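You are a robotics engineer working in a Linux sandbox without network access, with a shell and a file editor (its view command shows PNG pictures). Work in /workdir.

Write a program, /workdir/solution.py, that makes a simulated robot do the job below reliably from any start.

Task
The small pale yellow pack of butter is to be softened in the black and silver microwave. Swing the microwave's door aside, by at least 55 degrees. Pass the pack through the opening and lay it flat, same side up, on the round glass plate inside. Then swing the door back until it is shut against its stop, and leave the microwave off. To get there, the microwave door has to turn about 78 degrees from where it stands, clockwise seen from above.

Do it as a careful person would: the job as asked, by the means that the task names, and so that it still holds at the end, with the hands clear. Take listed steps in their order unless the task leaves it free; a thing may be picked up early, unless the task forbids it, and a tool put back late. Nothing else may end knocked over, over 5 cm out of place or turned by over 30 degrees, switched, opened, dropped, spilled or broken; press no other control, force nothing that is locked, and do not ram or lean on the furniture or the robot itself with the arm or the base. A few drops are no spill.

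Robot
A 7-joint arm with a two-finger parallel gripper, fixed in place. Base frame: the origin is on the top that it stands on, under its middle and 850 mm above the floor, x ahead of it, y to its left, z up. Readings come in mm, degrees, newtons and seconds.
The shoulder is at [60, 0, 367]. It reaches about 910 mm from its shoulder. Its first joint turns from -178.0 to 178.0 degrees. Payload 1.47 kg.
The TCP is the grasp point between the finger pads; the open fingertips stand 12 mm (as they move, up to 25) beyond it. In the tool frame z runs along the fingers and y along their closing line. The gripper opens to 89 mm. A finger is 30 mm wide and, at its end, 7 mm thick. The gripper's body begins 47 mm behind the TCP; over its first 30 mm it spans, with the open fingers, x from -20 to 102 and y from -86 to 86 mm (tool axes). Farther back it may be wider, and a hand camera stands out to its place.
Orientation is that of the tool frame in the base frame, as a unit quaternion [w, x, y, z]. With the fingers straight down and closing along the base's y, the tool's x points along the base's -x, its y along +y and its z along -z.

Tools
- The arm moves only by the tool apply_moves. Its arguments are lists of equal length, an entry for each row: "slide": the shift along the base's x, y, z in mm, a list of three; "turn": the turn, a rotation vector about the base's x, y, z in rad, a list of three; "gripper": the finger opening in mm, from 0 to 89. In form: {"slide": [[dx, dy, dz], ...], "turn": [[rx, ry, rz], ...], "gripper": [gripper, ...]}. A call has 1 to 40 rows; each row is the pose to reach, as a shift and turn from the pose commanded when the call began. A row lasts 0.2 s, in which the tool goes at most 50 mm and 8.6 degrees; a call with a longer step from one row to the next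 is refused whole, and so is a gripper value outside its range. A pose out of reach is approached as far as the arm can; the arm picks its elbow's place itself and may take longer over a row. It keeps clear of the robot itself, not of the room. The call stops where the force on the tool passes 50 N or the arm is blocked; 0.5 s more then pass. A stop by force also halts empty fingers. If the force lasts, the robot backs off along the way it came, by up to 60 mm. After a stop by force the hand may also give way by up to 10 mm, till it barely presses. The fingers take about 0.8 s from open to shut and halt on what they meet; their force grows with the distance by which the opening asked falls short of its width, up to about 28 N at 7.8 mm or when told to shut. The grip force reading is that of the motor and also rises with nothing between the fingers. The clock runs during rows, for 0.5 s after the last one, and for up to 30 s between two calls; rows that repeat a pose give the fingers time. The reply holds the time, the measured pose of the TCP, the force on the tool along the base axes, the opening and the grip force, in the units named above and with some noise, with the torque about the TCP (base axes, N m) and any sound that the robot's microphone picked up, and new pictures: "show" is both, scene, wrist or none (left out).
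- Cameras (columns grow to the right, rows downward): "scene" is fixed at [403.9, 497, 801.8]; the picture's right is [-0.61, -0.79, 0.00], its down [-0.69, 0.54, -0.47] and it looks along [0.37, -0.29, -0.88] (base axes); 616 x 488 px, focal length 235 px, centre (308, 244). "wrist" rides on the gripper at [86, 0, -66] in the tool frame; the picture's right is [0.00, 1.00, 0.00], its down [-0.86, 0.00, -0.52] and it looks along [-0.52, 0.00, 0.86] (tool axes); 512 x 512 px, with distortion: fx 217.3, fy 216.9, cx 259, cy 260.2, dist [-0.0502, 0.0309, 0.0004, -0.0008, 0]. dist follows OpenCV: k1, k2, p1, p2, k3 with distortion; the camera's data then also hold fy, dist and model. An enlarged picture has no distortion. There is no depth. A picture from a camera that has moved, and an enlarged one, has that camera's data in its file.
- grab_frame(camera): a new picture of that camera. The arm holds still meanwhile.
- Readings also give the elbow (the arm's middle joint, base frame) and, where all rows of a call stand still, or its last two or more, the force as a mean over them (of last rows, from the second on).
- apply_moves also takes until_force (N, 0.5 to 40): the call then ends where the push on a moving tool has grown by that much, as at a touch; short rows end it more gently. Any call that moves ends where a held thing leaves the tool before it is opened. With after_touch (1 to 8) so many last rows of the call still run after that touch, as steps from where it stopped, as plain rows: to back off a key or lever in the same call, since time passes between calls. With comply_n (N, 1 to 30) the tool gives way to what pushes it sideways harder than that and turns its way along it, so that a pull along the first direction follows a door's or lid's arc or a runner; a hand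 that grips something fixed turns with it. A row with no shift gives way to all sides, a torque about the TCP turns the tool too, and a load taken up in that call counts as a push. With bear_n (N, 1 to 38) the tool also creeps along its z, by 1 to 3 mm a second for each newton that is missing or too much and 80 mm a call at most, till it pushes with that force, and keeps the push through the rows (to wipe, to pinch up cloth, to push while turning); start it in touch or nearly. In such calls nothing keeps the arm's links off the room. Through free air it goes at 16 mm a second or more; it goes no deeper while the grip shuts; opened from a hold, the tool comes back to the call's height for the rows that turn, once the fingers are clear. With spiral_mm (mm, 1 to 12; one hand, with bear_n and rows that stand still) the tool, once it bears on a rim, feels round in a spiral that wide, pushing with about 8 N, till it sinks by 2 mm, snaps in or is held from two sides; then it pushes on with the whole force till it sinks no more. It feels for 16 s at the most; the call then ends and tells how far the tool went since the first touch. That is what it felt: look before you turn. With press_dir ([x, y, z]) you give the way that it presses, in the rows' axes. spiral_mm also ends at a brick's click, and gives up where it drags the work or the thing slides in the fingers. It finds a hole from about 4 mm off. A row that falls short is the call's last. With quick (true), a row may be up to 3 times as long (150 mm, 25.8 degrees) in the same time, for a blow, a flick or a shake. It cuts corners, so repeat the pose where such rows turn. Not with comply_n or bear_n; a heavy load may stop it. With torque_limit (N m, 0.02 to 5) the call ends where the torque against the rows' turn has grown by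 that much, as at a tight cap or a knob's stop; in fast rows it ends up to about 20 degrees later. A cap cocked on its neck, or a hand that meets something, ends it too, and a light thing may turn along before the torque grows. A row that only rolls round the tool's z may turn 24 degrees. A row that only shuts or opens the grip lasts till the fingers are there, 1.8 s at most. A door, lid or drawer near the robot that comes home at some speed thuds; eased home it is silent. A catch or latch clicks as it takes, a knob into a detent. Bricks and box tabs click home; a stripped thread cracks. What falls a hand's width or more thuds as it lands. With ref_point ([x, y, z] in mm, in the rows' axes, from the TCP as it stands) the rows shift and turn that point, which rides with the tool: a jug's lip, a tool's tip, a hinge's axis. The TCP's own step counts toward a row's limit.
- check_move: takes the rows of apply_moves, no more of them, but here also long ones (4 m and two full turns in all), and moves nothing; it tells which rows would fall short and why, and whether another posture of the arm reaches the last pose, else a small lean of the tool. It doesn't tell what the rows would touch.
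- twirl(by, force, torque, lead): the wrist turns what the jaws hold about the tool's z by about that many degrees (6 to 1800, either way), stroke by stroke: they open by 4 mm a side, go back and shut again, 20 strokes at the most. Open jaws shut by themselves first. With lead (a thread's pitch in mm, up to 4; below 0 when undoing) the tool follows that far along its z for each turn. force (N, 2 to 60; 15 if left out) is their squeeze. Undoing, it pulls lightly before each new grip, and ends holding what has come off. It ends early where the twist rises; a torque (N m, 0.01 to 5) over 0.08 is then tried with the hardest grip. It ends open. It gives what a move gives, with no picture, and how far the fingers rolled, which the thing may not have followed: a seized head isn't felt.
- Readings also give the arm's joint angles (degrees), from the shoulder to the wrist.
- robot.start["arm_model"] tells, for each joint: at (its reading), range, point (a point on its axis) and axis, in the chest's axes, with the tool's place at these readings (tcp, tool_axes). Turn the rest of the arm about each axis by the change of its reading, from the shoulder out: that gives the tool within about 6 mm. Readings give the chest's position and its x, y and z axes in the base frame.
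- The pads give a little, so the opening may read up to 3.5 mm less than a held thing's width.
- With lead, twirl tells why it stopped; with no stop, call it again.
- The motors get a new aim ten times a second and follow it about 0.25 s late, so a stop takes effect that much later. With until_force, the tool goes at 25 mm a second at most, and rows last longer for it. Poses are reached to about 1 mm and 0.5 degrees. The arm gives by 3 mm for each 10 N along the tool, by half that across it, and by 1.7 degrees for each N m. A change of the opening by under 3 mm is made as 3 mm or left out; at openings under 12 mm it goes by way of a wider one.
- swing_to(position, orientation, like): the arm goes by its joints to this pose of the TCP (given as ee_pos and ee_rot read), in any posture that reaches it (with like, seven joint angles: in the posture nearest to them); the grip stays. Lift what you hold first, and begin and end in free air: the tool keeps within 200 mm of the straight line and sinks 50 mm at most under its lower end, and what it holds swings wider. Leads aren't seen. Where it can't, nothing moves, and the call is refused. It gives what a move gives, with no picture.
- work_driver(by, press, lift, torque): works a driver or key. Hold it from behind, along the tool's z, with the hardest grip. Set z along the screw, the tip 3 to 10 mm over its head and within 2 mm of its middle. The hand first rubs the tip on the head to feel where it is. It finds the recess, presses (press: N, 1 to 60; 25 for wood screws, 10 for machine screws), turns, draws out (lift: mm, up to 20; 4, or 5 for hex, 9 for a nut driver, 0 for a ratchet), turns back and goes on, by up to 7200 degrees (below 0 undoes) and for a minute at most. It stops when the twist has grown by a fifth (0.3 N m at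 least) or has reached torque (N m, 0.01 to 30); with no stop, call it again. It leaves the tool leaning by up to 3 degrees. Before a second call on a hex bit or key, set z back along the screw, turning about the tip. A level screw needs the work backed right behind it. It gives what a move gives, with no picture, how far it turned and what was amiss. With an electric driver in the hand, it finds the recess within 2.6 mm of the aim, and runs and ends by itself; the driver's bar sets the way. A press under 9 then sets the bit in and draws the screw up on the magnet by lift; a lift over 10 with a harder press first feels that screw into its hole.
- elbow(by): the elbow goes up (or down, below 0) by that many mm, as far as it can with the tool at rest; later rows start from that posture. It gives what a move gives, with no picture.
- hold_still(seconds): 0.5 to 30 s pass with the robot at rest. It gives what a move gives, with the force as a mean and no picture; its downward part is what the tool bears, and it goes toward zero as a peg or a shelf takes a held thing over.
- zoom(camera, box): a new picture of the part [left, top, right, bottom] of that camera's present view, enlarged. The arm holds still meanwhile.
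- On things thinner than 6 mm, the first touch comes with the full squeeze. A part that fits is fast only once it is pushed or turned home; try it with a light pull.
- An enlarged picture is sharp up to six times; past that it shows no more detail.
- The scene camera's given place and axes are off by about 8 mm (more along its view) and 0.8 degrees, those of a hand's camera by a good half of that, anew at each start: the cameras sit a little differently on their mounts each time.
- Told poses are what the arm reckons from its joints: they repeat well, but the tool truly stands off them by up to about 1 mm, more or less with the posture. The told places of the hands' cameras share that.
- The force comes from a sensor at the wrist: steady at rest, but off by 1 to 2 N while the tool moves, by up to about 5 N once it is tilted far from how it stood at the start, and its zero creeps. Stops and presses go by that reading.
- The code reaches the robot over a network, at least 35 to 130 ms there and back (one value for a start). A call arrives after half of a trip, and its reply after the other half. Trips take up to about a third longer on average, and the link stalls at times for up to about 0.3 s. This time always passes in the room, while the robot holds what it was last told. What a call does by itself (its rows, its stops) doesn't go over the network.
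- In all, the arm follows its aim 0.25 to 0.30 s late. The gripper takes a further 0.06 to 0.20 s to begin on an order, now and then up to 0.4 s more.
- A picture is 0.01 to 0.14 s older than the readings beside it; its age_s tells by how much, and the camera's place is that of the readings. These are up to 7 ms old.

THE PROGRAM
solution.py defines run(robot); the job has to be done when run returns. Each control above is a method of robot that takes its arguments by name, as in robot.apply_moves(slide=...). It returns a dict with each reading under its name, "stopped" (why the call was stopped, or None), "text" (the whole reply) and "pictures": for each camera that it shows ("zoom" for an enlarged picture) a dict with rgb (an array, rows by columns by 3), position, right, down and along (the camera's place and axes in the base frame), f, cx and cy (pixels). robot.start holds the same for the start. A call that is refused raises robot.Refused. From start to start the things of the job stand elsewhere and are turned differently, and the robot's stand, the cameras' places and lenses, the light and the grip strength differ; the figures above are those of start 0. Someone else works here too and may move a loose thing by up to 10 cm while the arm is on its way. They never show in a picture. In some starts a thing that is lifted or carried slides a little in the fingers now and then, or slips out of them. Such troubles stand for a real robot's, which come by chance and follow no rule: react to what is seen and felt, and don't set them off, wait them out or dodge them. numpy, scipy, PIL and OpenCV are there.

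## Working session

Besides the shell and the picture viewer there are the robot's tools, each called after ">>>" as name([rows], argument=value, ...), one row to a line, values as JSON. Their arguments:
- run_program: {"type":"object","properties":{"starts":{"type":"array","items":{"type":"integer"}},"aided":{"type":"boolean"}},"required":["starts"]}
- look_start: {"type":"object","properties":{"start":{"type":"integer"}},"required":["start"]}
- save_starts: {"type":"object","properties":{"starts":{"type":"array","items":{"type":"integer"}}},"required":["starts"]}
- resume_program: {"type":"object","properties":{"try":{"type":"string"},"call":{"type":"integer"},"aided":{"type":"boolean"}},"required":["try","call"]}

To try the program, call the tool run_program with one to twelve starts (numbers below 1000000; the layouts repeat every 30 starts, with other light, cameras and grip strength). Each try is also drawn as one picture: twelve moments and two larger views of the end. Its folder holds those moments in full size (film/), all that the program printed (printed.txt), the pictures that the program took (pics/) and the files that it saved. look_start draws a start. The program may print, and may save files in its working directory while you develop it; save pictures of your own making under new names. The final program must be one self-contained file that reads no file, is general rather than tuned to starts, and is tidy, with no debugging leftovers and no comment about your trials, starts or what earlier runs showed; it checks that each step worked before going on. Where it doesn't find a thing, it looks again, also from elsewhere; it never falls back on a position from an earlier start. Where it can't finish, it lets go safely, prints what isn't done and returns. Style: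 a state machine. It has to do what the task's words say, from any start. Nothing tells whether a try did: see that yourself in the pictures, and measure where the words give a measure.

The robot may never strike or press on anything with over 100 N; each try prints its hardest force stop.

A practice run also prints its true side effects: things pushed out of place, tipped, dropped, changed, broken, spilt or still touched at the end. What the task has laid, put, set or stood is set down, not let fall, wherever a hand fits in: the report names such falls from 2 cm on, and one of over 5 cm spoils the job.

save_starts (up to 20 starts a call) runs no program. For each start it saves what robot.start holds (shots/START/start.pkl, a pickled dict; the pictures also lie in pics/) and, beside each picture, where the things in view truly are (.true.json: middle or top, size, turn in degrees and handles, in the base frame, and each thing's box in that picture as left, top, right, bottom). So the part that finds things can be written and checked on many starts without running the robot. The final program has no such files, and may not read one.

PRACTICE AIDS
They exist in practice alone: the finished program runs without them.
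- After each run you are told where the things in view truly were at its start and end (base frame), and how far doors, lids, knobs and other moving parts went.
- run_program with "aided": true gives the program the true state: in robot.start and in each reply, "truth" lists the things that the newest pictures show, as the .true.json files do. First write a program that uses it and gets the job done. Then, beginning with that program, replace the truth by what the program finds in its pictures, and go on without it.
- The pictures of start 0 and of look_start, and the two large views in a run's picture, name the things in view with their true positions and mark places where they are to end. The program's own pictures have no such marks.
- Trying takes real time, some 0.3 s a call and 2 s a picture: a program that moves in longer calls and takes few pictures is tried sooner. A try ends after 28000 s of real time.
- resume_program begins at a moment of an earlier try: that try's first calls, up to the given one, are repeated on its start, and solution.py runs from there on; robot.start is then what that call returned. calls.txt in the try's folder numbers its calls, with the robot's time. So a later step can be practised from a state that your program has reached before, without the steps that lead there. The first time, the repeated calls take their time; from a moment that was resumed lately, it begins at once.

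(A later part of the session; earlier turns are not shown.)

```bash
cd /workdir && cat parts/5_arm.py parts/6_job.py parts/7_debug.py
```

```text
# ---------------------------------------------------------------- the arm

class Setback(Exception):
    """A step did not work."""


class Arm:
    def __init__(self, robot):
        self.robot, self.mount = robot, np.zeros(6)
        self.note(robot.start)
        self.opening = min(self.width, OPEN)

    def note(self, reply):
        w, x, y, z = reply["ee_rot"]
        self.pose = Pose(np.array(reply["ee_pos"], float), Rotation.from_quat([x, y, z, w]).as_matrix())
        self.width, self.force = reply["grip_width"], np.array(reply["wrist_force"], float)
        self.stopped = reply.get("stopped")
        DEBUG(self, reply)

    def move(self, *poses, step=40.0, **options):
        """Go through the poses in straight lines; False where the arm was stopped on its way."""
        rows = between(self.pose, poses, step, 7.5)
        for first in range(0, len(rows), 40):
            here, part = self.pose, rows[first:first + 40]
            self.note(self.robot.apply_moves(
                slide=[(row.position - here.position).tolist() for row in part],
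                turn=[Rotation.from_matrix(row.axes @ here.axes.T).as_rotvec().tolist() for row in part],
                gripper=[float(self.opening)] * len(part), **options))
            if self.stopped:
                return False
        return True

    def go(self, *poses, **options):
        if not self.move(*poses, **options):
            raise Setback(self.stopped)
        if np.linalg.norm(self.pose.position - poses[-1].position) > 15:
            raise Setback("the arm fell short of its aim")

    def swing(self, pose):
        """Go through free air into the plain elbow-up posture, or in a straight line where that is refused."""
        x, y, z, w = Rotation.from_matrix(pose.axes).as_quat()
        start, end = (outward(heading_of(axes[:, 0]), position) for position, axes in (self.pose, pose))
        posture = [azimuth(pose.position), 0, 0, 120, 0, 40, azimuth(pose.position) - end]
        try:
            self.note(self.robot.swing_to(position=pose.position.tolist(), orientation=[w, x, y, z], like=posture))
        except self.robot.Refused:
            print("swing refused")
            self.go(Pose((self.pose.position + pose.position) / 2, about_z((end - start) / 2) @ self.pose.axes), pose)
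        if self.stopped:
            raise Setback(self.stopped)

    def grip(self, opening, **options):
        self.opening = opening
        self.move(self.pose, **options)

    def look(self, camera="wrist"):
        picture = self.robot.grab_frame(camera=camera)["pictures"][camera]
        return View(picture, self.mount) if camera == "wrist" else View(picture)


# ---------------------------------------------------------------- the job

class Job:
    """A state machine: each state is a method that does one step, checks it and returns the next state."""

    VISITS = 10

    def __init__(self, robot):
        self.robot, self.arm = robot, Arm(robot)
        self.oven = self.first_view = self.shut_edge = None
        self.handle, self.door = HANDLE, 0.0
        self.pack = self.points = self.grip_pose = None
        self.holding = self.laid = self.shut = False

    def run(self):
        state, visits = self.find_oven, Counter()
        while state:
            visits[state] += 1
            if visits[state] > self.VISITS:
                break
            print("==", state.__name__)
            try:
                state = state()
            except (Setback, self.robot.Refused) as setback:
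                print(f"{state.__name__}: {setback}")
                state = self.recover
        if not self.shut:
            self.give_up()

    # ---- the microwave

    def find_oven(self):
        arm = self.arm
        arm.opening = 15
        arm.go(Pose(level(arm.pose.position, 420), arm.pose.axes))
        hints = [azimuth(spot) + 15 for spot in display_spots(arm.look("scene"))[:3]]
        ahead = azimuth(arm.pose.position)
        for heading in [hint for hint in hints if abs(hint - ahead) < 80] + [ahead + by for by in (0, 40, -40, 80, -80)]:
            arm.swing(Pose(level(SHOULDER, 420) + 445 * toward(heading), aim(heading - 20, 62, 180)))
            self.first_view = arm.look()
            self.oven = spot_oven(self.first_view)
            if self.oven:
                return self.measure_oven
        print("The microwave is nowhere to be seen.")
        return None

    def measure_oven(self):
        """Views with the camera turned both ways tell the oven's place from the camera's own error."""
        arm, rough, self.oven = self.arm, self.oven, None
        views = [self.first_view]
        for place, swivel in (((-200, -380, 380), -5), ((-174, -260, 370), 0)):
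            arm.go(Pose(rough.point(place), aim(rough.yaw + swivel, 60, 180)))
            views.append(arm.look())
        arm.swing(Pose(rough.point((-184, -303, 370)), aim(rough.yaw + 5, 58)))
        views.append(arm.look())
        fit = fit_oven([view.picture for view in views], rough)
        if fit is None:
            raise Setback("the views of the microwave don't agree")
        self.oven, arm.mount = fit
        print("oven", self.oven, arm.mount)
        return self.open_door

    # ---- the door

    def handle_pose(self, angle):
        door = self.oven.turned(-angle)
        return Pose(door.point(self.handle), aim(door.yaw, 70))

    def over_handle(self):
        self.arm.opening = AROUND_HANDLE
        self.arm.go(self.handle_pose(self.door).shifted(92 * UP))

    def take_handle(self):
        arm, pose = self.arm, self.handle_pose(self.door)
        arm.go(pose, until_force=8)
        arm.grip(0, comply_n=3)
        self.check_handle()
        self.handle = level(self.oven.turned(-self.door).local(arm.pose.position), HANDLE[2])

    def check_handle(self):
        if not 6 < self.arm.width < 20:
            raise Setback("the handle is not in the fingers")

    def turn_door(self, angle, step):
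        """Lead the handle along its arc, then take up the error in the radius that the force shows."""
        arm = self.arm
        arc = np.linspace(self.door, angle, int(abs(angle - self.door) / step) + 2)[1:]
        try:
            arm.go(*map(self.handle_pose, arc))
        finally:
            self.door = wrap(heading_of(self.handle) - heading_of(self.oven.local(arm.pose.position)))
        self.check_handle()
        door = self.oven.turned(-self.door)
        pull = arm.force @ toward(door.yaw + 90)
        self.handle = level(door.local(arm.pose.position), HANDLE[2]) + [0, 0.1 * pull, 0]
        print("door %.1f pull %.1f" % (self.door, pull), self.handle)

    def leave_handle(self):
        self.arm.grip(AROUND_HANDLE)
        self.over_handle()

    def open_door(self):
        self.over_handle()
        if self.shut_edge is None:
            self.shut_edge = door_edge(self.arm.look(), self.oven)
        self.take_handle()
        for angle, step in ((8, 1), (30, 2), (54, 2), (DOOR_OPEN, 2)):
            if angle > self.door:
                self.turn_door(angle, step)
        self.leave_handle()
        self.rest()
        return self.find_pack

    def close_door(self):
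        self.over_handle()
        self.take_handle()
        for angle, step in ((54, 2), (30, 2), (8, 2), (-0.4, 0.5)):
            if angle < self.door or angle < 0:
                self.turn_door(angle, step)
        self.leave_handle()
        return self.check_door

    def check_door(self):
        gap = self.shut_edge - door_edge(self.arm.look(), self.oven)
        print("gap", gap, self.shut_edge)
        if gap > 6:
            self.door = np.degrees(gap / 300)
            return self.close_door
        self.shut = True
        self.rest()
        return None

    # ---- the pack

    def survey(self, place):
        """Four views from above a place on the worktop."""
        arm, views = self.arm, []
        distance = np.linalg.norm((place - SHOULDER)[:2])
        radius = np.clip(distance, 450, 470)
        pitch = max(66, 77 + np.degrees(np.arctan2(radius - distance, 340)))
        arm.grip(OPEN)
        for ahead, left in ((45, 55), (-30, 55), (-30, -45), (45, -45)):
            camera = Frame(level(SHOULDER, 350), azimuth(place)).point((radius + ahead, left, 0))
            axes = aim(azimuth(camera), pitch)
            arm.swing(Pose(camera - axes @ HAND_CAMERA, axes))
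            views.append(arm.look())
        return views

    def places_to_look(self):
        if self.pack:
            yield level(self.pack.origin, 0)
        contrast, pack = find_pack([self.arm.look("scene")], level(SHOULDER, 0), 750)
        if contrast > 0.75:
            yield pack.origin
        yield self.oven.point(CORNER - [60, 0, 0])
        yield self.oven.point(STAGE)

    def find_pack(self):
        for place in self.places_to_look():
            views = self.survey(place)
            contrast, pack = find_pack(views, place, 330)
            print("pack", contrast, pack)
            if contrast > 0.6:
                break
        else:
            print("The pack is nowhere to be seen.")
            return None
        self.pack = pack
        if np.linalg.norm(pack.origin - place) > 130:
            return self.find_pack
        self.points = np.vstack([things_around(views, pack), oven_points(self.oven, self.door)])
        room, self.grip_pose = plan_grip(self.points, self.oven, pack)
        print("room", room)
        return self.pick_pack if room >= 8 else self.drag_pack

    def sight_pack(self):
        """Look at the pack again from where the hand is; False if it isn't there."""
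        was = self.pack
        contrast, pack = find_pack([self.arm.look()], was.origin, 130)
        print("sight", contrast, pack)
        if contrast > 0.5:
            self.pack = Frame(pack.origin, was.yaw + wrap(pack.yaw - was.yaw, 180))
        return contrast > 0.5

    def drag_pack(self):
        """Draw the pack into the open with a fingertip, where the open hand has no room."""
        arm = self.arm
        pull = self.oven.point(CORNER if beside(self.oven, self.pack.origin) else STAGE) - self.pack.origin
        pull *= min(1, 150 / np.linalg.norm(pull))
        room, pose = plan_drag(self.points, self.pack, pull)
        print("drag room", room, pull)
        entry = pose.shifted(8 * UP - 60 * pose.axes[:, 2])
        arm.opening = 0
        arm.go(Pose(level(entry.position, 290), entry.axes), entry.shifted(60 * UP))
        arm.go(entry, pose.shifted(8 * UP), until_force=6)
        if not arm.move(pose.shifted(-8 * UP), step=2, until_force=4):
            arm.move(arm.pose.shifted(pull), step=6, bear_n=7, press_dir=[0, 0, -1])
            self.pack = Frame(self.pack.origin + pull, self.pack.yaw)
        self.withdraw()
        return self.find_pack

    def take_pack(self):
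        self.arm.grip(PACK_GRIP)
        if abs(self.arm.width - PACK[1] + 1.5) > 4:
            raise Setback("the pack is not in the fingers")
        self.holding = True

    def carry(self, *poses, **options):
        self.arm.go(*poses, **options)
        if self.arm.width < PACK_GRIP + 2:
            raise Setback("the pack has slipped out")

    def set_down(self, depth):
        self.arm.move(self.arm.pose.shifted(-depth * UP), step=2, until_force=4)
        self.arm.grip(OPEN)
        self.holding = False

    def pick_pack(self):
        arm, pose, was = self.arm, self.grip_pose, self.pack
        arm.swing(Pose(level(pose.position, 300), pose.axes))
        arm.go(pose.shifted(130 * UP))
        arm.go(pose.shifted(55 * UP), until_force=6)
        if not self.sight_pack() or np.linalg.norm(self.pack.origin - was.origin) > 10 or abs(self.pack.yaw - was.yaw) > 8:
            self.withdraw()
            return self.find_pack
        if self.staged():
            return self.regrip_pack
        pose = Pose(self.pack.point(was.local(pose.position)), about_z(self.pack.yaw - was.yaw) @ pose.axes)
        arm.go(pose.shifted(35 * UP), pose, until_force=6)
        self.take_pack()
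        return self.stage_pack

    def stage_pack(self):
        """Set the pack down before the opening, pointing at the plate, where it can be taken from behind."""
        arm = self.arm
        offset = (self.pack.origin - arm.pose.position) @ arm.pose.axes[:, 0]
        route = route_to_stage(self.oven, arm.pose.position, heading_of(arm.pose.axes[:, 0]))
        route[-1] = route[-1].shifted(-offset * route[-1].axes[:, 0])
        try:
            self.carry(arm.pose.shifted(10 * UP), *route, step=25)
        finally:
            self.pack = Frame(level(arm.pose.position + offset * arm.pose.axes[:, 0], 0), heading_of(arm.pose.axes[:, 0]))
        self.set_down(18)
        return self.regrip_pack

    def staged(self):
        """Whether the pack lies before the opening and points at the plate."""
        stage = self.oven.point(STAGE)
        return (np.linalg.norm(self.pack.origin - stage) < 30
                and abs(wrap(self.pack.yaw - azimuth(stage) + 4, 180)) < 14)

    def low_grip(self):
        heading = azimuth(self.pack.origin)
        pack = Frame(self.pack.origin, heading + wrap(self.pack.yaw - heading, 180))
        return Pose(pack.point((-LOW_GRIP_BEHIND, 0, LOW_GRIP_HEIGHT)), aim(pack.yaw, LOW_GRIP_PITCH))

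    def regrip_pack(self):
        arm, heading = self.arm, azimuth(self.pack.origin)
        back = 50 * UP - 40 * toward(heading)
        ready = self.low_grip().shifted(back)
        arm.go(Pose(level(arm.pose.position, 85), arm.pose.axes), Pose(ready.position, aim(heading, 60)), ready)
        if not (self.sight_pack() and self.staged()):
            self.withdraw()
            return self.find_pack
        arm.go(self.low_grip().shifted(0.6 * back), self.low_grip(), until_force=6)
        self.take_pack()
        return self.lay_pack

    def lay_pack(self):
        arm, plate = self.arm, self.oven.point(PLATE)
        heading = azimuth(plate)
        distance = min(np.linalg.norm((plate - SHOULDER)[:2]) - LOW_GRIP_BEHIND, LOW_REACH)
        height = PLATE[2] + LOW_GRIP_HEIGHT + 15
        inside = Pose(level(SHOULDER, height) + distance * toward(heading), aim(heading, LOW_GRIP_PITCH))
        before = Pose(self.oven.point((-60, self.oven.local(inside.position)[1], height)), inside.axes)
        self.carry(Pose(level(arm.pose.position, height), arm.pose.axes), before, inside, step=20)
        self.set_down(20)
        return self.check_pack

    def check_pack(self):
        self.back_out()
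        plate = self.oven.point(PLATE)
        contrast, pack = find_pack([self.arm.look()], plate, 150, brightness)
        print("inside", contrast, pack and (self.oven.local(pack.origin) - PLATE))
        if contrast > 0.45:
            self.pack = pack
            corners = pack.point(grid([-0.5, 0.5], [-0.5, 0.5], [0]).reshape(-1, 3) * PACK)
            if np.linalg.norm(corners - plate, axis=1).max() > PLATE_RADIUS - 15:
                return self.push_pack
            self.laid = True
        self.withdraw()
        return self.close_door if self.laid else self.find_pack

    def push_pack(self):
        """Slide a pack that lies short of the plate's middle further in."""
        arm, plate = self.arm, self.oven.point(PLATE)
        way = toward(heading_of(plate - self.pack.origin))
        axes = aim(azimuth(plate), LOW_GRIP_PITCH)
        arm.opening = 35
        arm.go(Pose(self.pack.origin - 95 * way + LOW_GRIP_HEIGHT * UP, axes), until_force=8)
        arm.go(Pose(plate - 105 * way + LOW_GRIP_HEIGHT * UP, axes), until_force=12)
        return self.check_pack

    # ---- getting clear

    def rest(self):
        place = self.oven.point(REST)
        self.arm.go(Pose(place, aim(azimuth(place), 80)))

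    def back_out(self):
        """Take the hand out of the oven, to where it sees the plate."""
        arm = self.arm
        x, y, z = self.oven.local(arm.pose.position)
        away = arm.pose.shifted(10 * UP - 60 * toward(heading_of(arm.pose.axes[:, 2])))
        arm.go(*[away][:int(x > -30)], Pose(self.oven.point((-84, y - 20, 130)), away.axes))

    def withdraw(self):
        """Take the empty hand up and away from whatever it is near."""
        arm = self.arm
        if arm.pose.axes[2, 0] > 0.6:
            if self.oven.local(arm.pose.position)[0] > -80:
                self.back_out()
            place = self.oven.point(level(REST + [50, 0, 0], 200))
            arm.go(Pose(place, aim(azimuth(place), 50)))
        elif arm.pose.position[2] < 310:
            away = arm.pose.shifted(8 * UP - 50 * arm.pose.axes[:, 2] * (arm.pose.position[2] < 150))
            arm.go(away, Pose(level(away.position, 320), away.axes))
        if self.laid or arm.pose.axes[2, 0] > 0.6:
            self.rest()

    def let_go(self):
        arm = self.arm
        if self.holding and arm.width > PACK_GRIP + 2:
            self.set_down(arm.pose.position[2] - 20)
        elif self.holding or arm.opening == PACK_GRIP:
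            arm.grip(OPEN)
        elif arm.pose.position[2] > 200:
            arm.grip(AROUND_HANDLE)
        self.holding = False

    def recover(self):
        self.let_go()
        if self.oven is None:
            return self.find_oven
        if self.arm.pose.axes[2, 0] > 0.7 and not self.laid:
            return self.check_pack
        self.withdraw()
        if self.laid:
            return self.close_door
        return self.find_pack if self.door > DOOR_OPEN - 5 else self.open_door

    def give_up(self):
        try:
            self.let_go()
            if self.oven:
                self.withdraw()
        except (Setback, self.robot.Refused) as setback:
            print(f"The hand could not get clear: {setback}")
        if not self.laid:
            print("Not done: the pack is not on the plate.")
        if self.laid or self.door > 0.5:
            print("Not done: the door is not shut.")


def run(robot):
    Job(robot).run()


np.set_printoptions(precision=1, suppress=True, linewidth=170)
LOG = []
_print = print


def print(*a):
    s = " ".join("%.2f" % x if isinstance(x, float) else
                 "(%.0f %.0f %.0f)" % (x.origin[0], x.origin[1], x.yaw) if isinstance(x, Frame) else str(x) for x in a)
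    LOG.append(s)
    open("log.txt", "a").write(s + "\n")
    if not s.startswith(("door", "==", "   ", "sight")):
        _print(s[:200])


def DEBUG(arm, reply):
    print("    %.1f" % reply["clock"], arm.pose.position, "F", arm.force, "g", arm.width, reply["finger_force"],
          np.round(reply["joint angles"]).astype(int), reply.get("heard", ""), (reply.get("stopped") or "")[:150])
```

>>> run_program(starts=[60,64,90,91,92,93,95,96])

```text
start 60: the program ran to its end; ended at 153 s after 85 calls; force stops 0; side effects: none; picture: runs/015_start60/film.png
truly, at the start (base frame, mm): microwave door middle [668.0, 406.0, 151.0], turned to 0.0 degrees (shut 0.0, open 100.0); butter pack middle [478.0, 23.0, 20.0], turned 0.0 degrees; microwave plate top [848.0, 398.0, 52.0], turned -90.0 degrees; microwave time dial middle [643.0, 162.0, 157.0], turned to -0.0 degrees (shut 0.0, open 330.0); microwave start button middle [652.0, 140.0, 49.0], slid to -0.0 (shut 0.0, open 2.0); microwave stop button middle [652.0, 184.0, 49.0], slid to -0.0 (shut 0.0, open 2.0); sandwich press plate middle [320.0, -233.0, 93.0], turned to -0.0 degrees (shut 0.0, open 100.0)
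truly, at the end (base frame, mm): microwave door middle [668.0, 406.0, 151.0], turned to -0.0 degrees (shut 0.0, open 100.0); butter pack middle [836.0, 391.0, 72.0], turned 27.0 degrees; microwave plate top [848.0, 398.0, 52.0], turned -90.0 degrees; microwave time dial middle [643.0, 162.0, 157.0], turned to -0.0 degrees (shut 0.0, open 330.0); microwave stop button middle [652.0, 184.0, 49.0], slid to -0.0 (shut 0.0, open 2.0); microwave start button middle [652.0, 140.0, 49.0], slid to -0.0 (shut 0.0, open 2.0)
truly, parts that move: microwave door turns from 0 (shut) to 100 (open) degrees: 0 at the start, 0 to 78.4 on the way, -0 at the end; microwave time dial turns from 0 (shut) to 330 (open) degrees: -0 at the start, -0 to -0 on the way, -0 at the end; microwave start button slides from 0 (shut) to 2 (open) mm: -0 at the start, -0 to -0 on the way, -0 at the end; microwave stop button slides from 0 (shut) to 2 (open) mm: -0 at the start, -0 to -0 on the way, -0 at the end; sandwich press plate turns from 0 (shut) to 100 (open) degrees: -0 at the start, -0 to -0 on the way, -0 at the end; microwave turntable turns from 0 (shut) to 90 (open) degrees: 0 at the start, 0 to 0 on the way, -0 at the end; odds unit top drawer slides from 0 (shut) to 410 (open) mm: 0 at the start, 0 to 0 on the way, 0 at the end; rice cooker heat dial turns from 210 (shut) to 0 (open) degrees: 210 at the start, 210 to 210 on the way, 210 at the end
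oven (656 591 -1) [-0.1 -4.7  2.4  0.  -0.7  0.2]
pack 0.97 (478 23 -1)
room 18.00
lay_pack: stopped in row 5: the held thing left the tool; the commanded pose is now the measured one
inside 0.39 [-134.3 -116.5    0. ]
pack 0.88 (573 346 33)
room 22.10
lay_pack: stopped in row 20: the arm was blocked; the commanded pose is now the measured one
inside 0.58 [-10.6  -6.4   0. ]
gap 0.00 1.00

start 64: the program ran to its end; ended at 134 s after 64 calls; force stops 0; side effects: none; picture: runs/015_start64/film.png
truly, at the start (base frame, mm): microwave door middle [406.0, -668.0, 151.0], turned to 0.0 degrees (shut 0.0, open 100.0); butter pack middle [57.0, -286.0, 20.0], turned 33.0 degrees; microwave time dial middle [162.0, -643.0, 157.0], turned to -0.0 degrees (shut 0.0, open 330.0); microwave start button middle [140.0, -652.0, 49.0], slid to -0.0 (shut 0.0, open 2.0); sandwich press plate middle [-233.0, -320.0, 93.0], turned to -0.0 degrees (shut 0.0, open 100.0); microwave stop button middle [184.0, -652.0, 49.0], slid to -0.0 (shut 0.0, open 2.0); sandwich press switch middle [-119.0, -210.0, 28.0], turned to -7.0 degrees (shut -7.0, open 7.0); rice cooker heat dial middle [-137.0, -737.0, 52.0], turned to 210.0 degrees (shut 210.0, open 0.0); sandwich press middle [-256.0, -320.0, 34.0], turned 90.0 degrees
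truly, at the end (base frame, mm): microwave door middle [406.0, -668.0, 151.0], turned to 0.0 degrees (shut 0.0, open 100.0); microwave time dial middle [162.0, -643.0, 157.0], turned to -0.0 degrees (shut 0.0, open 330.0); microwave stop button middle [184.0, -652.0, 49.0], slid to -0.0 (shut 0.0, open 2.0); microwave start button middle [140.0, -652.0, 49.0], slid to -0.0 (shut 0.0, open 2.0)
truly, parts that move: microwave door turns from 0 (shut) to 100 (open) degrees: 0 at the start, 0 to 78.2 on the way, 0 at the end; microwave time dial turns from 0 (shut) to 330 (open) degrees: -0 at the start, -0 to -0 on the way, -0 at the end; microwave start button slides from 0 (shut) to 2 (open) mm: -0 at the start, -0 to -0 on the way, -0 at the end; sandwich press plate turns from 0 (shut) to 100 (open) degrees: -0 at the start, -0 to -0 on the way, -0 at the end; microwave stop button slides from 0 (shut) to 2 (open) mm: -0 at the start, -0 to -0 on the way, -0 at the end; sandwich press switch turns from -7 (shut) to 7 (open) degrees: -7 at the start, -7 to -7 on the way, -7 at the end; rice cooker heat dial turns from 210 (shut) to 0 (open) degrees: 210 at the start, 210 to 210 on the way, 210 at the end; microwave turntable turns from 0 (shut) to 90 (open) degrees: 0 at the start, -0.1 to 0 on the way, -0 at the end
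oven (595 -655 -90) [-1.8  3.1 -5.6  0.1  0.3  0.2]
pack 0.82 (56 -286 32)
room 18.00
inside 0.60 [-43.7 -17.    0. ]
gap 0.00 1.00

start 90: the program ran to its end; ended at 168 s after 90 calls; force stops 0; side effects: none; picture: runs/015_start90/film.png
truly, at the start (base frame, mm): microwave door middle [668.0, 406.0, 151.0], turned to 0.0 degrees (shut 0.0, open 100.0); butter pack middle [478.0, 23.0, 20.0], turned 0.0 degrees; microwave time dial middle [643.0, 162.0, 157.0], turned to -0.0 degrees (shut 0.0, open 330.0); sandwich press plate middle [320.0, -233.0, 93.0], turned to -0.0 degrees (shut 0.0, open 100.0); sandwich press switch middle [210.0, -119.0, 28.0], turned to -7.0 degrees (shut -7.0, open 7.0); microwave start button middle [652.0, 140.0, 49.0], slid to -0.0 (shut 0.0, open 2.0); sandwich press middle [320.0, -256.0, 34.0], turned 180.0 degrees
truly, at the end (base frame, mm): microwave door middle [668.0, 406.0, 151.0], turned to 0.0 degrees (shut 0.0, open 100.0); butter pack middle [839.0, 391.0, 72.0], turned 27.0 degrees; microwave time dial middle [643.0, 162.0, 157.0], turned to -0.0 degrees (shut 0.0, open 330.0); microwave stop button middle [652.0, 184.0, 49.0], slid to -0.0 (shut 0.0, open 2.0); microwave start button middle [652.0, 140.0, 49.0], slid to -0.0 (shut 0.0, open 2.0)
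truly, parts that move: microwave door turns from 0 (shut) to 100 (open) degrees: 0 at the start, 0 to 78.2 on the way, 0 at the end; microwave time dial turns from 0 (shut) to 330 (open) degrees: -0 at the start, -0 to -0 on the way, -0 at the end; sandwich press plate turns from 0 (shut) to 100 (open) degrees: -0 at the start, -0 to -0 on the way, -0 at the end; sandwich press switch turns from -7 (shut) to 7 (open) degrees: -7 at the start, -7 to -7 on the way, -7 at the end; microwave start button slides from 0 (shut) to 2 (open) mm: -0 at the start, -0 to -0 on the way, -0 at the end; microwave stop button slides from 0 (shut) to 2 (open) mm: -0 at the start, -0 to -0 on the way, -0 at the end; microwave turntable turns from 0 (shut) to 90 (open) degrees: 0 at the start, 0 to 0 on the way, -0 at the end; odds unit top drawer slides from 0 (shut) to 410 (open) mm: 0 at the start, 0 to 0 on the way, 0 at the end
oven (654 592 -0) [ 3.   0.4  0.1  0.1 -0.   0.2]
pack 0.97 (477 23 -0)
room 18.00
lay_pack: stopped in row 7: the held thing left the tool; the commanded pose is now the measured one
inside 0.41 [-154.   -99.4    0. ]
pack 0.95 (546 325 31)
room 34.92
inside 0.68 [-10.7  -7.8   0. ]
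gap 2.50 4.50

start 91: the program ran to its end; ended at 125 s after 62 calls; force stops 0; side effects: none; picture: runs/015_start91/film.png
truly, at the start (base frame, mm): microwave door middle [668.0, 406.0, 151.0], turned to 0.0 degrees (shut 0.0, open 100.0); butter pack middle [436.0, 70.0, 20.0], turned -119.0 degrees; microwave plate top [848.0, 398.0, 52.0], turned -90.0 degrees; microwave time dial middle [643.0, 162.0, 157.0], turned to -0.0 degrees (shut 0.0, open 330.0)
truly, at the end (base frame, mm): microwave door middle [668.0, 406.0, 151.0], turned to 0.0 degrees (shut 0.0, open 100.0); butter pack middle [838.0, 392.0, 72.0], turned -153.0 degrees; microwave time dial middle [643.0, 162.0, 157.0], turned to -0.0 degrees (shut 0.0, open 330.0); microwave stop button middle [652.0, 184.0, 49.0], slid to -0.0 (shut 0.0, open 2.0); microwave start button middle [652.0, 140.0, 49.0], slid to -0.0 (shut 0.0, open 2.0)
truly, parts that move: microwave door turns from 0 (shut) to 100 (open) degrees: 0 at the start, 0 to 78.1 on the way, 0 at the end; microwave time dial turns from 0 (shut) to 330 (open) degrees: -0 at the start, -0 to -0 on the way, -0 at the end; microwave stop button slides from 0 (shut) to 2 (open) mm: -0 at the start, -0 to -0 on the way, -0 at the end; microwave start button slides from 0 (shut) to 2 (open) mm: -0 at the start, -0 to -0 on the way, -0 at the end; microwave turntable turns from 0 (shut) to 90 (open) degrees: 0 at the start, 0 to 0 on the way, 0 at the end; odds unit top drawer slides from 0 (shut) to 410 (open) mm: 0 at the start, 0 to 0 on the way, 0 at the end; rice cooker heat dial turns from 210 (shut) to 0 (open) degrees: 210 at the start, 210 to 210 on the way, 210 at the end; sandwich press plate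 turns from 0 (shut) to 100 (open) degrees: -0 at the start, -0 to -0 on the way, -0 at the end
oven (654 593 0) [-0.5 -1.7  0.5  0.1  0.2  0. ]
pack 0.78 (437 71 240)
room 18.00
inside 0.61 [-9.4 -4.7  0. ]
gap 0.00 1.00

start 92: the program ran to its end; ended at 130 s after 62 calls; force stops 0; side effects: none; picture: runs/015_start92/film.png
truly, at the start (base frame, mm): microwave door middle [668.0, 406.0, 151.0], turned to 0.0 degrees (shut 0.0, open 100.0); butter pack middle [453.0, 12.0, 20.0], turned -165.0 degrees; sandwich press plate middle [320.0, -233.0, 93.0], turned to -0.0 degrees (shut 0.0, open 100.0); microwave time dial middle [643.0, 162.0, 157.0], turned to -0.0 degrees (shut 0.0, open 330.0); sandwich press middle [320.0, -256.0, 34.0], turned -180.0 degrees; rice cooker heat dial middle [737.0, -137.0, 52.0], turned to 210.0 degrees (shut 210.0, open 0.0); rice cooker lid middle [829.0, -229.0, 215.0], turned -135.0 degrees
truly, at the end (base frame, mm): microwave door middle [668.0, 406.0, 151.0], turned to 0.0 degrees (shut 0.0, open 100.0); butter pack middle [815.0, 399.0, 72.0], turned -152.0 degrees; microwave time dial middle [643.0, 162.0, 157.0], turned to -0.0 degrees (shut 0.0, open 330.0); microwave stop button middle [652.0, 184.0, 49.0], slid to -0.0 (shut 0.0, open 2.0); microwave start button middle [652.0, 140.0, 49.0], slid to -0.0 (shut 0.0, open 2.0)
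truly, parts that move: microwave door turns from 0 (shut) to 100 (open) degrees: 0 at the start, 0 to 77.8 on the way, 0 at the end; sandwich press plate turns from 0 (shut) to 100 (open) degrees: -0 at the start, -0 to -0 on the way, -0 at the end; microwave time dial turns from 0 (shut) to 330 (open) degrees: -0 at the start, -0 to -0 on the way, -0 at the end; rice cooker heat dial turns from 210 (shut) to 0 (open) degrees: 210 at the start, 210 to 210 on the way, 210 at the end; microwave stop button slides from 0 (shut) to 2 (open) mm: -0 at the start, -0 to -0 on the way, -0 at the end; microwave start button slides from 0 (shut) to 2 (open) mm: -0 at the start, -0 to -0 on the way, -0 at the end; microwave turntable turns from 0 (shut) to 90 (open) degrees: 0 at the start, 0 to 0 on the way, 0 at the end; odds unit top drawer slides from 0 (shut) to 410 (open) mm: 0 at the start, 0 to 0 on the way, 0 at the end
oven (654 592 -0) [-4.2  3.   2.8 -0.1 -0.3 -0.3]
pack 0.86 (453 12 15)
room 18.00
lay_pack: stopped in row 19: the arm was blocked (forearm on something outside); the commanded pose is now the measured one
inside 0.48 [-39.2  -2.6   0. ]
gap 0.00 2.00

start 93: the program ran to its end; ended at 237 s after 143 calls; force stops 0; side effects: none; picture: runs/015_start93/film.png
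truly, at the start (base frame, mm): microwave door middle [760.0, -185.0, 151.0], turned to 0.0 degrees (shut 0.0, open 100.0); butter pack middle [298.0, -459.0, 20.0], turned 48.0 degrees; sandwich press plate middle [62.0, -391.0, 93.0], turned to -0.0 degrees (shut 0.0, open 100.0); sandwich press middle [45.0, -407.0, 34.0], turned 135.0 degrees; sage pot middle [-120.0, -247.0, 98.0], turned 135.0 degrees; sandwich press plug middle [28.0, -707.0, 170.0], turned 135.0 degrees; microwave time dial middle [569.0, -340.0, 157.0], turned to -0.0 degrees (shut 0.0, open 330.0); sandwich press cord middle [18.0, -630.0, 32.0]; rice cooker heat dial middle [424.0, -618.0, 52.0], turned to 210.0 degrees (shut 210.0, open 0.0)
truly, at the end (base frame, mm): microwave door middle [718.0, 47.0, 151.0], turned to 78.2 degrees (shut 0.0, open 100.0); butter pack middle [298.0, -459.0, 20.0], turned 48.0 degrees; sandwich press plate middle [62.0, -391.0, 93.0], turned to -0.0 degrees (shut 0.0, open 100.0); sandwich press plug middle [28.0, -707.0, 170.0], turned 135.0 degrees; rice cooker lid middle [424.0, -748.0, 215.0], turned 180.0 degrees; rice cooker heat dial middle [424.0, -618.0, 52.0], turned to 210.0 degrees (shut 210.0, open 0.0); sandwich press middle [45.0, -407.0, 34.0], turned 135.0 degrees; microwave time dial middle [569.0, -340.0, 157.0], turned to -0.0 degrees (shut 0.0, open 330.0); sandwich press cord middle [18.0, -630.0, 32.0]; rice cooker middle [424.0, -748.0, 95.0], turned 180.0 degrees; microwave start button middle [559.0, -362.0, 49.0], slid to -0.0 (shut 0.0, open 2.0)
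truly, parts that move: microwave door turns from 0 (shut) to 100 (open) degrees: 0 at the start, 0 to 78.2 on the way, 78.2 at the end; sandwich press plate turns from 0 (shut) to 100 (open) degrees: -0 at the start, -0 to -0 on the way, -0 at the end; microwave time dial turns from 0 (shut) to 330 (open) degrees: -0 at the start, -0 to -0 on the way, -0 at the end; rice cooker heat dial turns from 210 (shut) to 0 (open) degrees: 210 at the start, 210 to 210 on the way, 210 at the end; microwave stop button slides from 0 (shut) to 2 (open) mm: -0 at the start, -0 to -0 on the way, -0 at the end; microwave start button slides from 0 (shut) to 2 (open) mm: -0 at the start, -0 to -0 on the way, -0 at the end; microwave turntable turns from 0 (shut) to 90 (open) degrees: 0 at the start, 0 to 0 on the way, 0 at the end; sandwich press switch turns from -7 (shut) to 7 (open) degrees: -7 at the start, -7 to -7 on the way, -7 at the end
oven (883 -43 -45) [-2.4  1.2 -6.9 -0.1 -0.2 -0.2]
pack 0.97 (298 -458 48)
room 3.30
drag room 21.64 [ 91.5 112.9   0. ]
drag_pack: stopped in row 2: the arm was blocked; the commanded pose is now the measured one
pack 0.97 (298 -458 48)
room 3.46
drag room 21.71 [ 91.4 113.    0. ]
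drag_pack: stopped in row 2: the arm was blocked; the commanded pose is now the measured one
pack 0.97 (298 -458 48)
room 4.36
drag room 21.25 [ 91.3 112.8   0. ]
drag_pack: stopped in row 2: the arm was blocked; the commanded pose is now the measured one
pack 0.97 (298 -458 48)
room 3.94
drag room 21.76 [ 91.3 113.1   0. ]
drag_pack: stopped in row 2: the arm was blocked; the commanded pose is now the measured one
pack 0.97 (298 -458 48)
room 3.50
drag room 20.40 [ 91.5 113.2   0. ]
drag_pack: stopped in row 2: the arm was blocked; the commanded pose is now the measured one
pack 0.97 (298 -458 48)
room 3.96
drag room 21.05 [ 91.3 113.2   0. ]
drag_pack: stopped in row 2: the arm was blocked; the commanded pose is now the measured one
pack 0.97 (298 -458 48)
room 3.52
drag room 20.46 [ 91.2 113.    0. ]
drag_pack: stopped in row 2: the arm was blocked (hand on something outside); the commanded pose is now the measured one
pack 0.97 (299 -458 48)
room 3.70
drag room 21.88 [ 91.1 113.2   0. ]
drag_pack: stopped in row 2: the arm was blocked (hand on something outside); the commanded pose is now the measured one
pack 0.97 (298 -458 48)
room 3.92
drag room 21.04 [ 91.3 113.1   0. ]
drag_pack: stopped in row 2: the arm was blocked (hand on something outside); the commanded pose is now the measured one
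pack 0.97 (298 -458 48)
room 3.95
drag room 21.28 [ 91.3 113.2   0. ]
drag_pack: stopped in row 2: the arm was blocked (hand on something outside); the commanded pose is now the measured one
Not done: the pack is not on the plate.
Not done: the door is not shut.

start 95: the program ran to its end; ended at 235 s after 126 calls; force stops 0; side effects: none; picture: runs/015_start95/film.png
truly, at the start (base frame, mm): microwave door middle [668.0, 406.0, 151.0], turned to 0.0 degrees (shut 0.0, open 100.0); butter pack middle [495.0, 50.0, 20.0], turned -143.0 degrees; microwave time dial middle [643.0, 162.0, 157.0], turned to -0.0 degrees (shut 0.0, open 330.0); microwave start button middle [652.0, 140.0, 49.0], slid to -0.0 (shut 0.0, open 2.0); microwave stop button middle [652.0, 184.0, 49.0], slid to -0.0 (shut 0.0, open 2.0); sandwich press plate middle [320.0, -233.0, 93.0], turned to -0.0 degrees (shut 0.0, open 100.0); sandwich press switch middle [210.0, -119.0, 28.0], turned to -7.0 degrees (shut -7.0, open 7.0); rice cooker heat dial middle [737.0, -137.0, 52.0], turned to 210.0 degrees (shut 210.0, open 0.0); sandwich press middle [320.0, -256.0, 34.0], turned -180.0 degrees
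truly, at the end (base frame, mm): microwave door middle [668.0, 406.0, 151.0], turned to 0.0 degrees (shut 0.0, open 100.0); butter pack middle [836.0, 395.0, 72.0], turned -153.0 degrees; microwave time dial middle [643.0, 162.0, 157.0], turned to -0.0 degrees (shut 0.0, open 330.0); microwave stop button middle [652.0, 184.0, 49.0], slid to -0.0 (shut 0.0, open 2.0); microwave start button middle [652.0, 140.0, 49.0], slid to -0.0 (shut 0.0, open 2.0)
truly, parts that move: microwave door turns from 0 (shut) to 100 (open) degrees: 0 at the start, 0 to 77.6 on the way, 0 at the end; microwave time dial turns from 0 (shut) to 330 (open) degrees: -0 at the start, -0 to -0 on the way, -0 at the end; microwave start button slides from 0 (shut) to 2 (open) mm: -0 at the start, -0 to -0 on the way, -0 at the end; microwave stop button slides from 0 (shut) to 2 (open) mm: -0 at the start, -0 to -0 on the way, -0 at the end; sandwich press plate turns from 0 (shut) to 100 (open) degrees: -0 at the start, -0 to -0 on the way, -0 at the end; sandwich press switch turns from -7 (shut) to 7 (open) degrees: -7 at the start, -7 to -7 on the way, -7 at the end; rice cooker heat dial turns from 210 (shut) to 0 (open) degrees: 210 at the start, 210 to 210 on the way, 210 at the end; microwave turntable turns from 0 (shut) to 90 (open) degrees: 0 at the start, -0.1 to 0 on the way, -0.1 at the end
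oven (651 594 0) [ 2.  -1.6  3.5  0.3  0.3 -0.2]
pack 0.96 (495 52 217)
room 18.00
stage_pack: stopped in row 25: the held thing left the tool; the commanded pose is now the measured one
pack 0.90 (549 234 88)
room 15.29
lay_pack: stopped in row 6: the held thing left the tool; the commanded pose is now the measured one
inside 0.37 [-152.9 -100.9    0. ]
pack 0.92 (569 350 38)
room 28.28
lay_pack: stopped in row 7: the held thing left the tool; the commanded pose is now the measured one
inside 0.43 [-153.1  -97.6    0. ]
pack 0.92 (569 351 38)
room 28.92
inside 0.76 [-8.5 -4.1  0. ]
gap -0.50 0.50

start 96: the program ran to its end; ended at 221 s after 112 calls; force stops 0; side effects: none; picture: runs/015_start96/film.png
truly, at the start (base frame, mm): microwave door middle [668.0, 406.0, 151.0], turned to 0.0 degrees (shut 0.0, open 100.0); butter pack middle [384.0, -46.0, 20.0], turned 45.0 degrees; microwave stop button middle [652.0, 184.0, 49.0], slid to -0.0 (shut 0.0, open 2.0); microwave start button middle [652.0, 140.0, 49.0], slid to -0.0 (shut 0.0, open 2.0)
truly, at the end (base frame, mm): microwave door middle [668.0, 406.0, 151.0], turned to 0.0 degrees (shut 0.0, open 100.0); butter pack middle [835.0, 396.0, 72.0], turned 27.0 degrees; microwave time dial middle [643.0, 162.0, 157.0], turned to -0.0 degrees (shut 0.0, open 330.0); microwave stop button middle [652.0, 184.0, 49.0], slid to -0.0 (shut 0.0, open 2.0); microwave start button middle [652.0, 140.0, 49.0], slid to -0.0 (shut 0.0, open 2.0)
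truly, parts that move: microwave door turns from 0 (shut) to 100 (open) degrees: 0 at the start, 0 to 77.8 on the way, 0 at the end; microwave stop button slides from 0 (shut) to 2 (open) mm: -0 at the start, -0 to -0 on the way, -0 at the end; microwave start button slides from 0 (shut) to 2 (open) mm: -0 at the start, -0 to -0 on the way, -0 at the end; microwave time dial turns from 0 (shut) to 330 (open) degrees: -0 at the start, -0 to -0 on the way, -0 at the end; microwave turntable turns from 0 (shut) to 90 (open) degrees: 0 at the start, 0 to 0 on the way, 0 at the end; odds unit top drawer slides from 0 (shut) to 410 (open) mm: 0 at the start, 0 to 0 on the way, 0 at the end; rice cooker heat dial turns from 210 (shut) to 0 (open) degrees: 210 at the start, 210 to 210 on the way, 210 at the end; sandwich press plate turns from 0 (shut) to 100 (open) degrees: -0 at the start, -0 to -0 on the way, -0 at the end
oven (653 594 0) [ 5.3 -2.4 -3.9 -0.2 -0.2  0.1]
pack 0.75 (384 -44 44)
room 0.00
drag room 14.45 [131.2  72.7   0. ]
pack 0.77 (438 -56 43)
room 0.00
drag room 15.66 [81.3 86.8  0. ]
pack 0.95 (516 25 45)
room 18.00
lay_pack: stopped in row 7: the held thing left the tool; the commanded pose is now the measured one
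inside 0.35 [-147.8  -96.8    0. ]
pack 0.89 (568 344 28)
room 22.65
lay_pack: stopped in row 20: the arm was blocked (forearm on something outside); the commanded pose is now the measured one
inside 0.71 [-9.9 -2.   0. ]
gap 0.50 0.50
```

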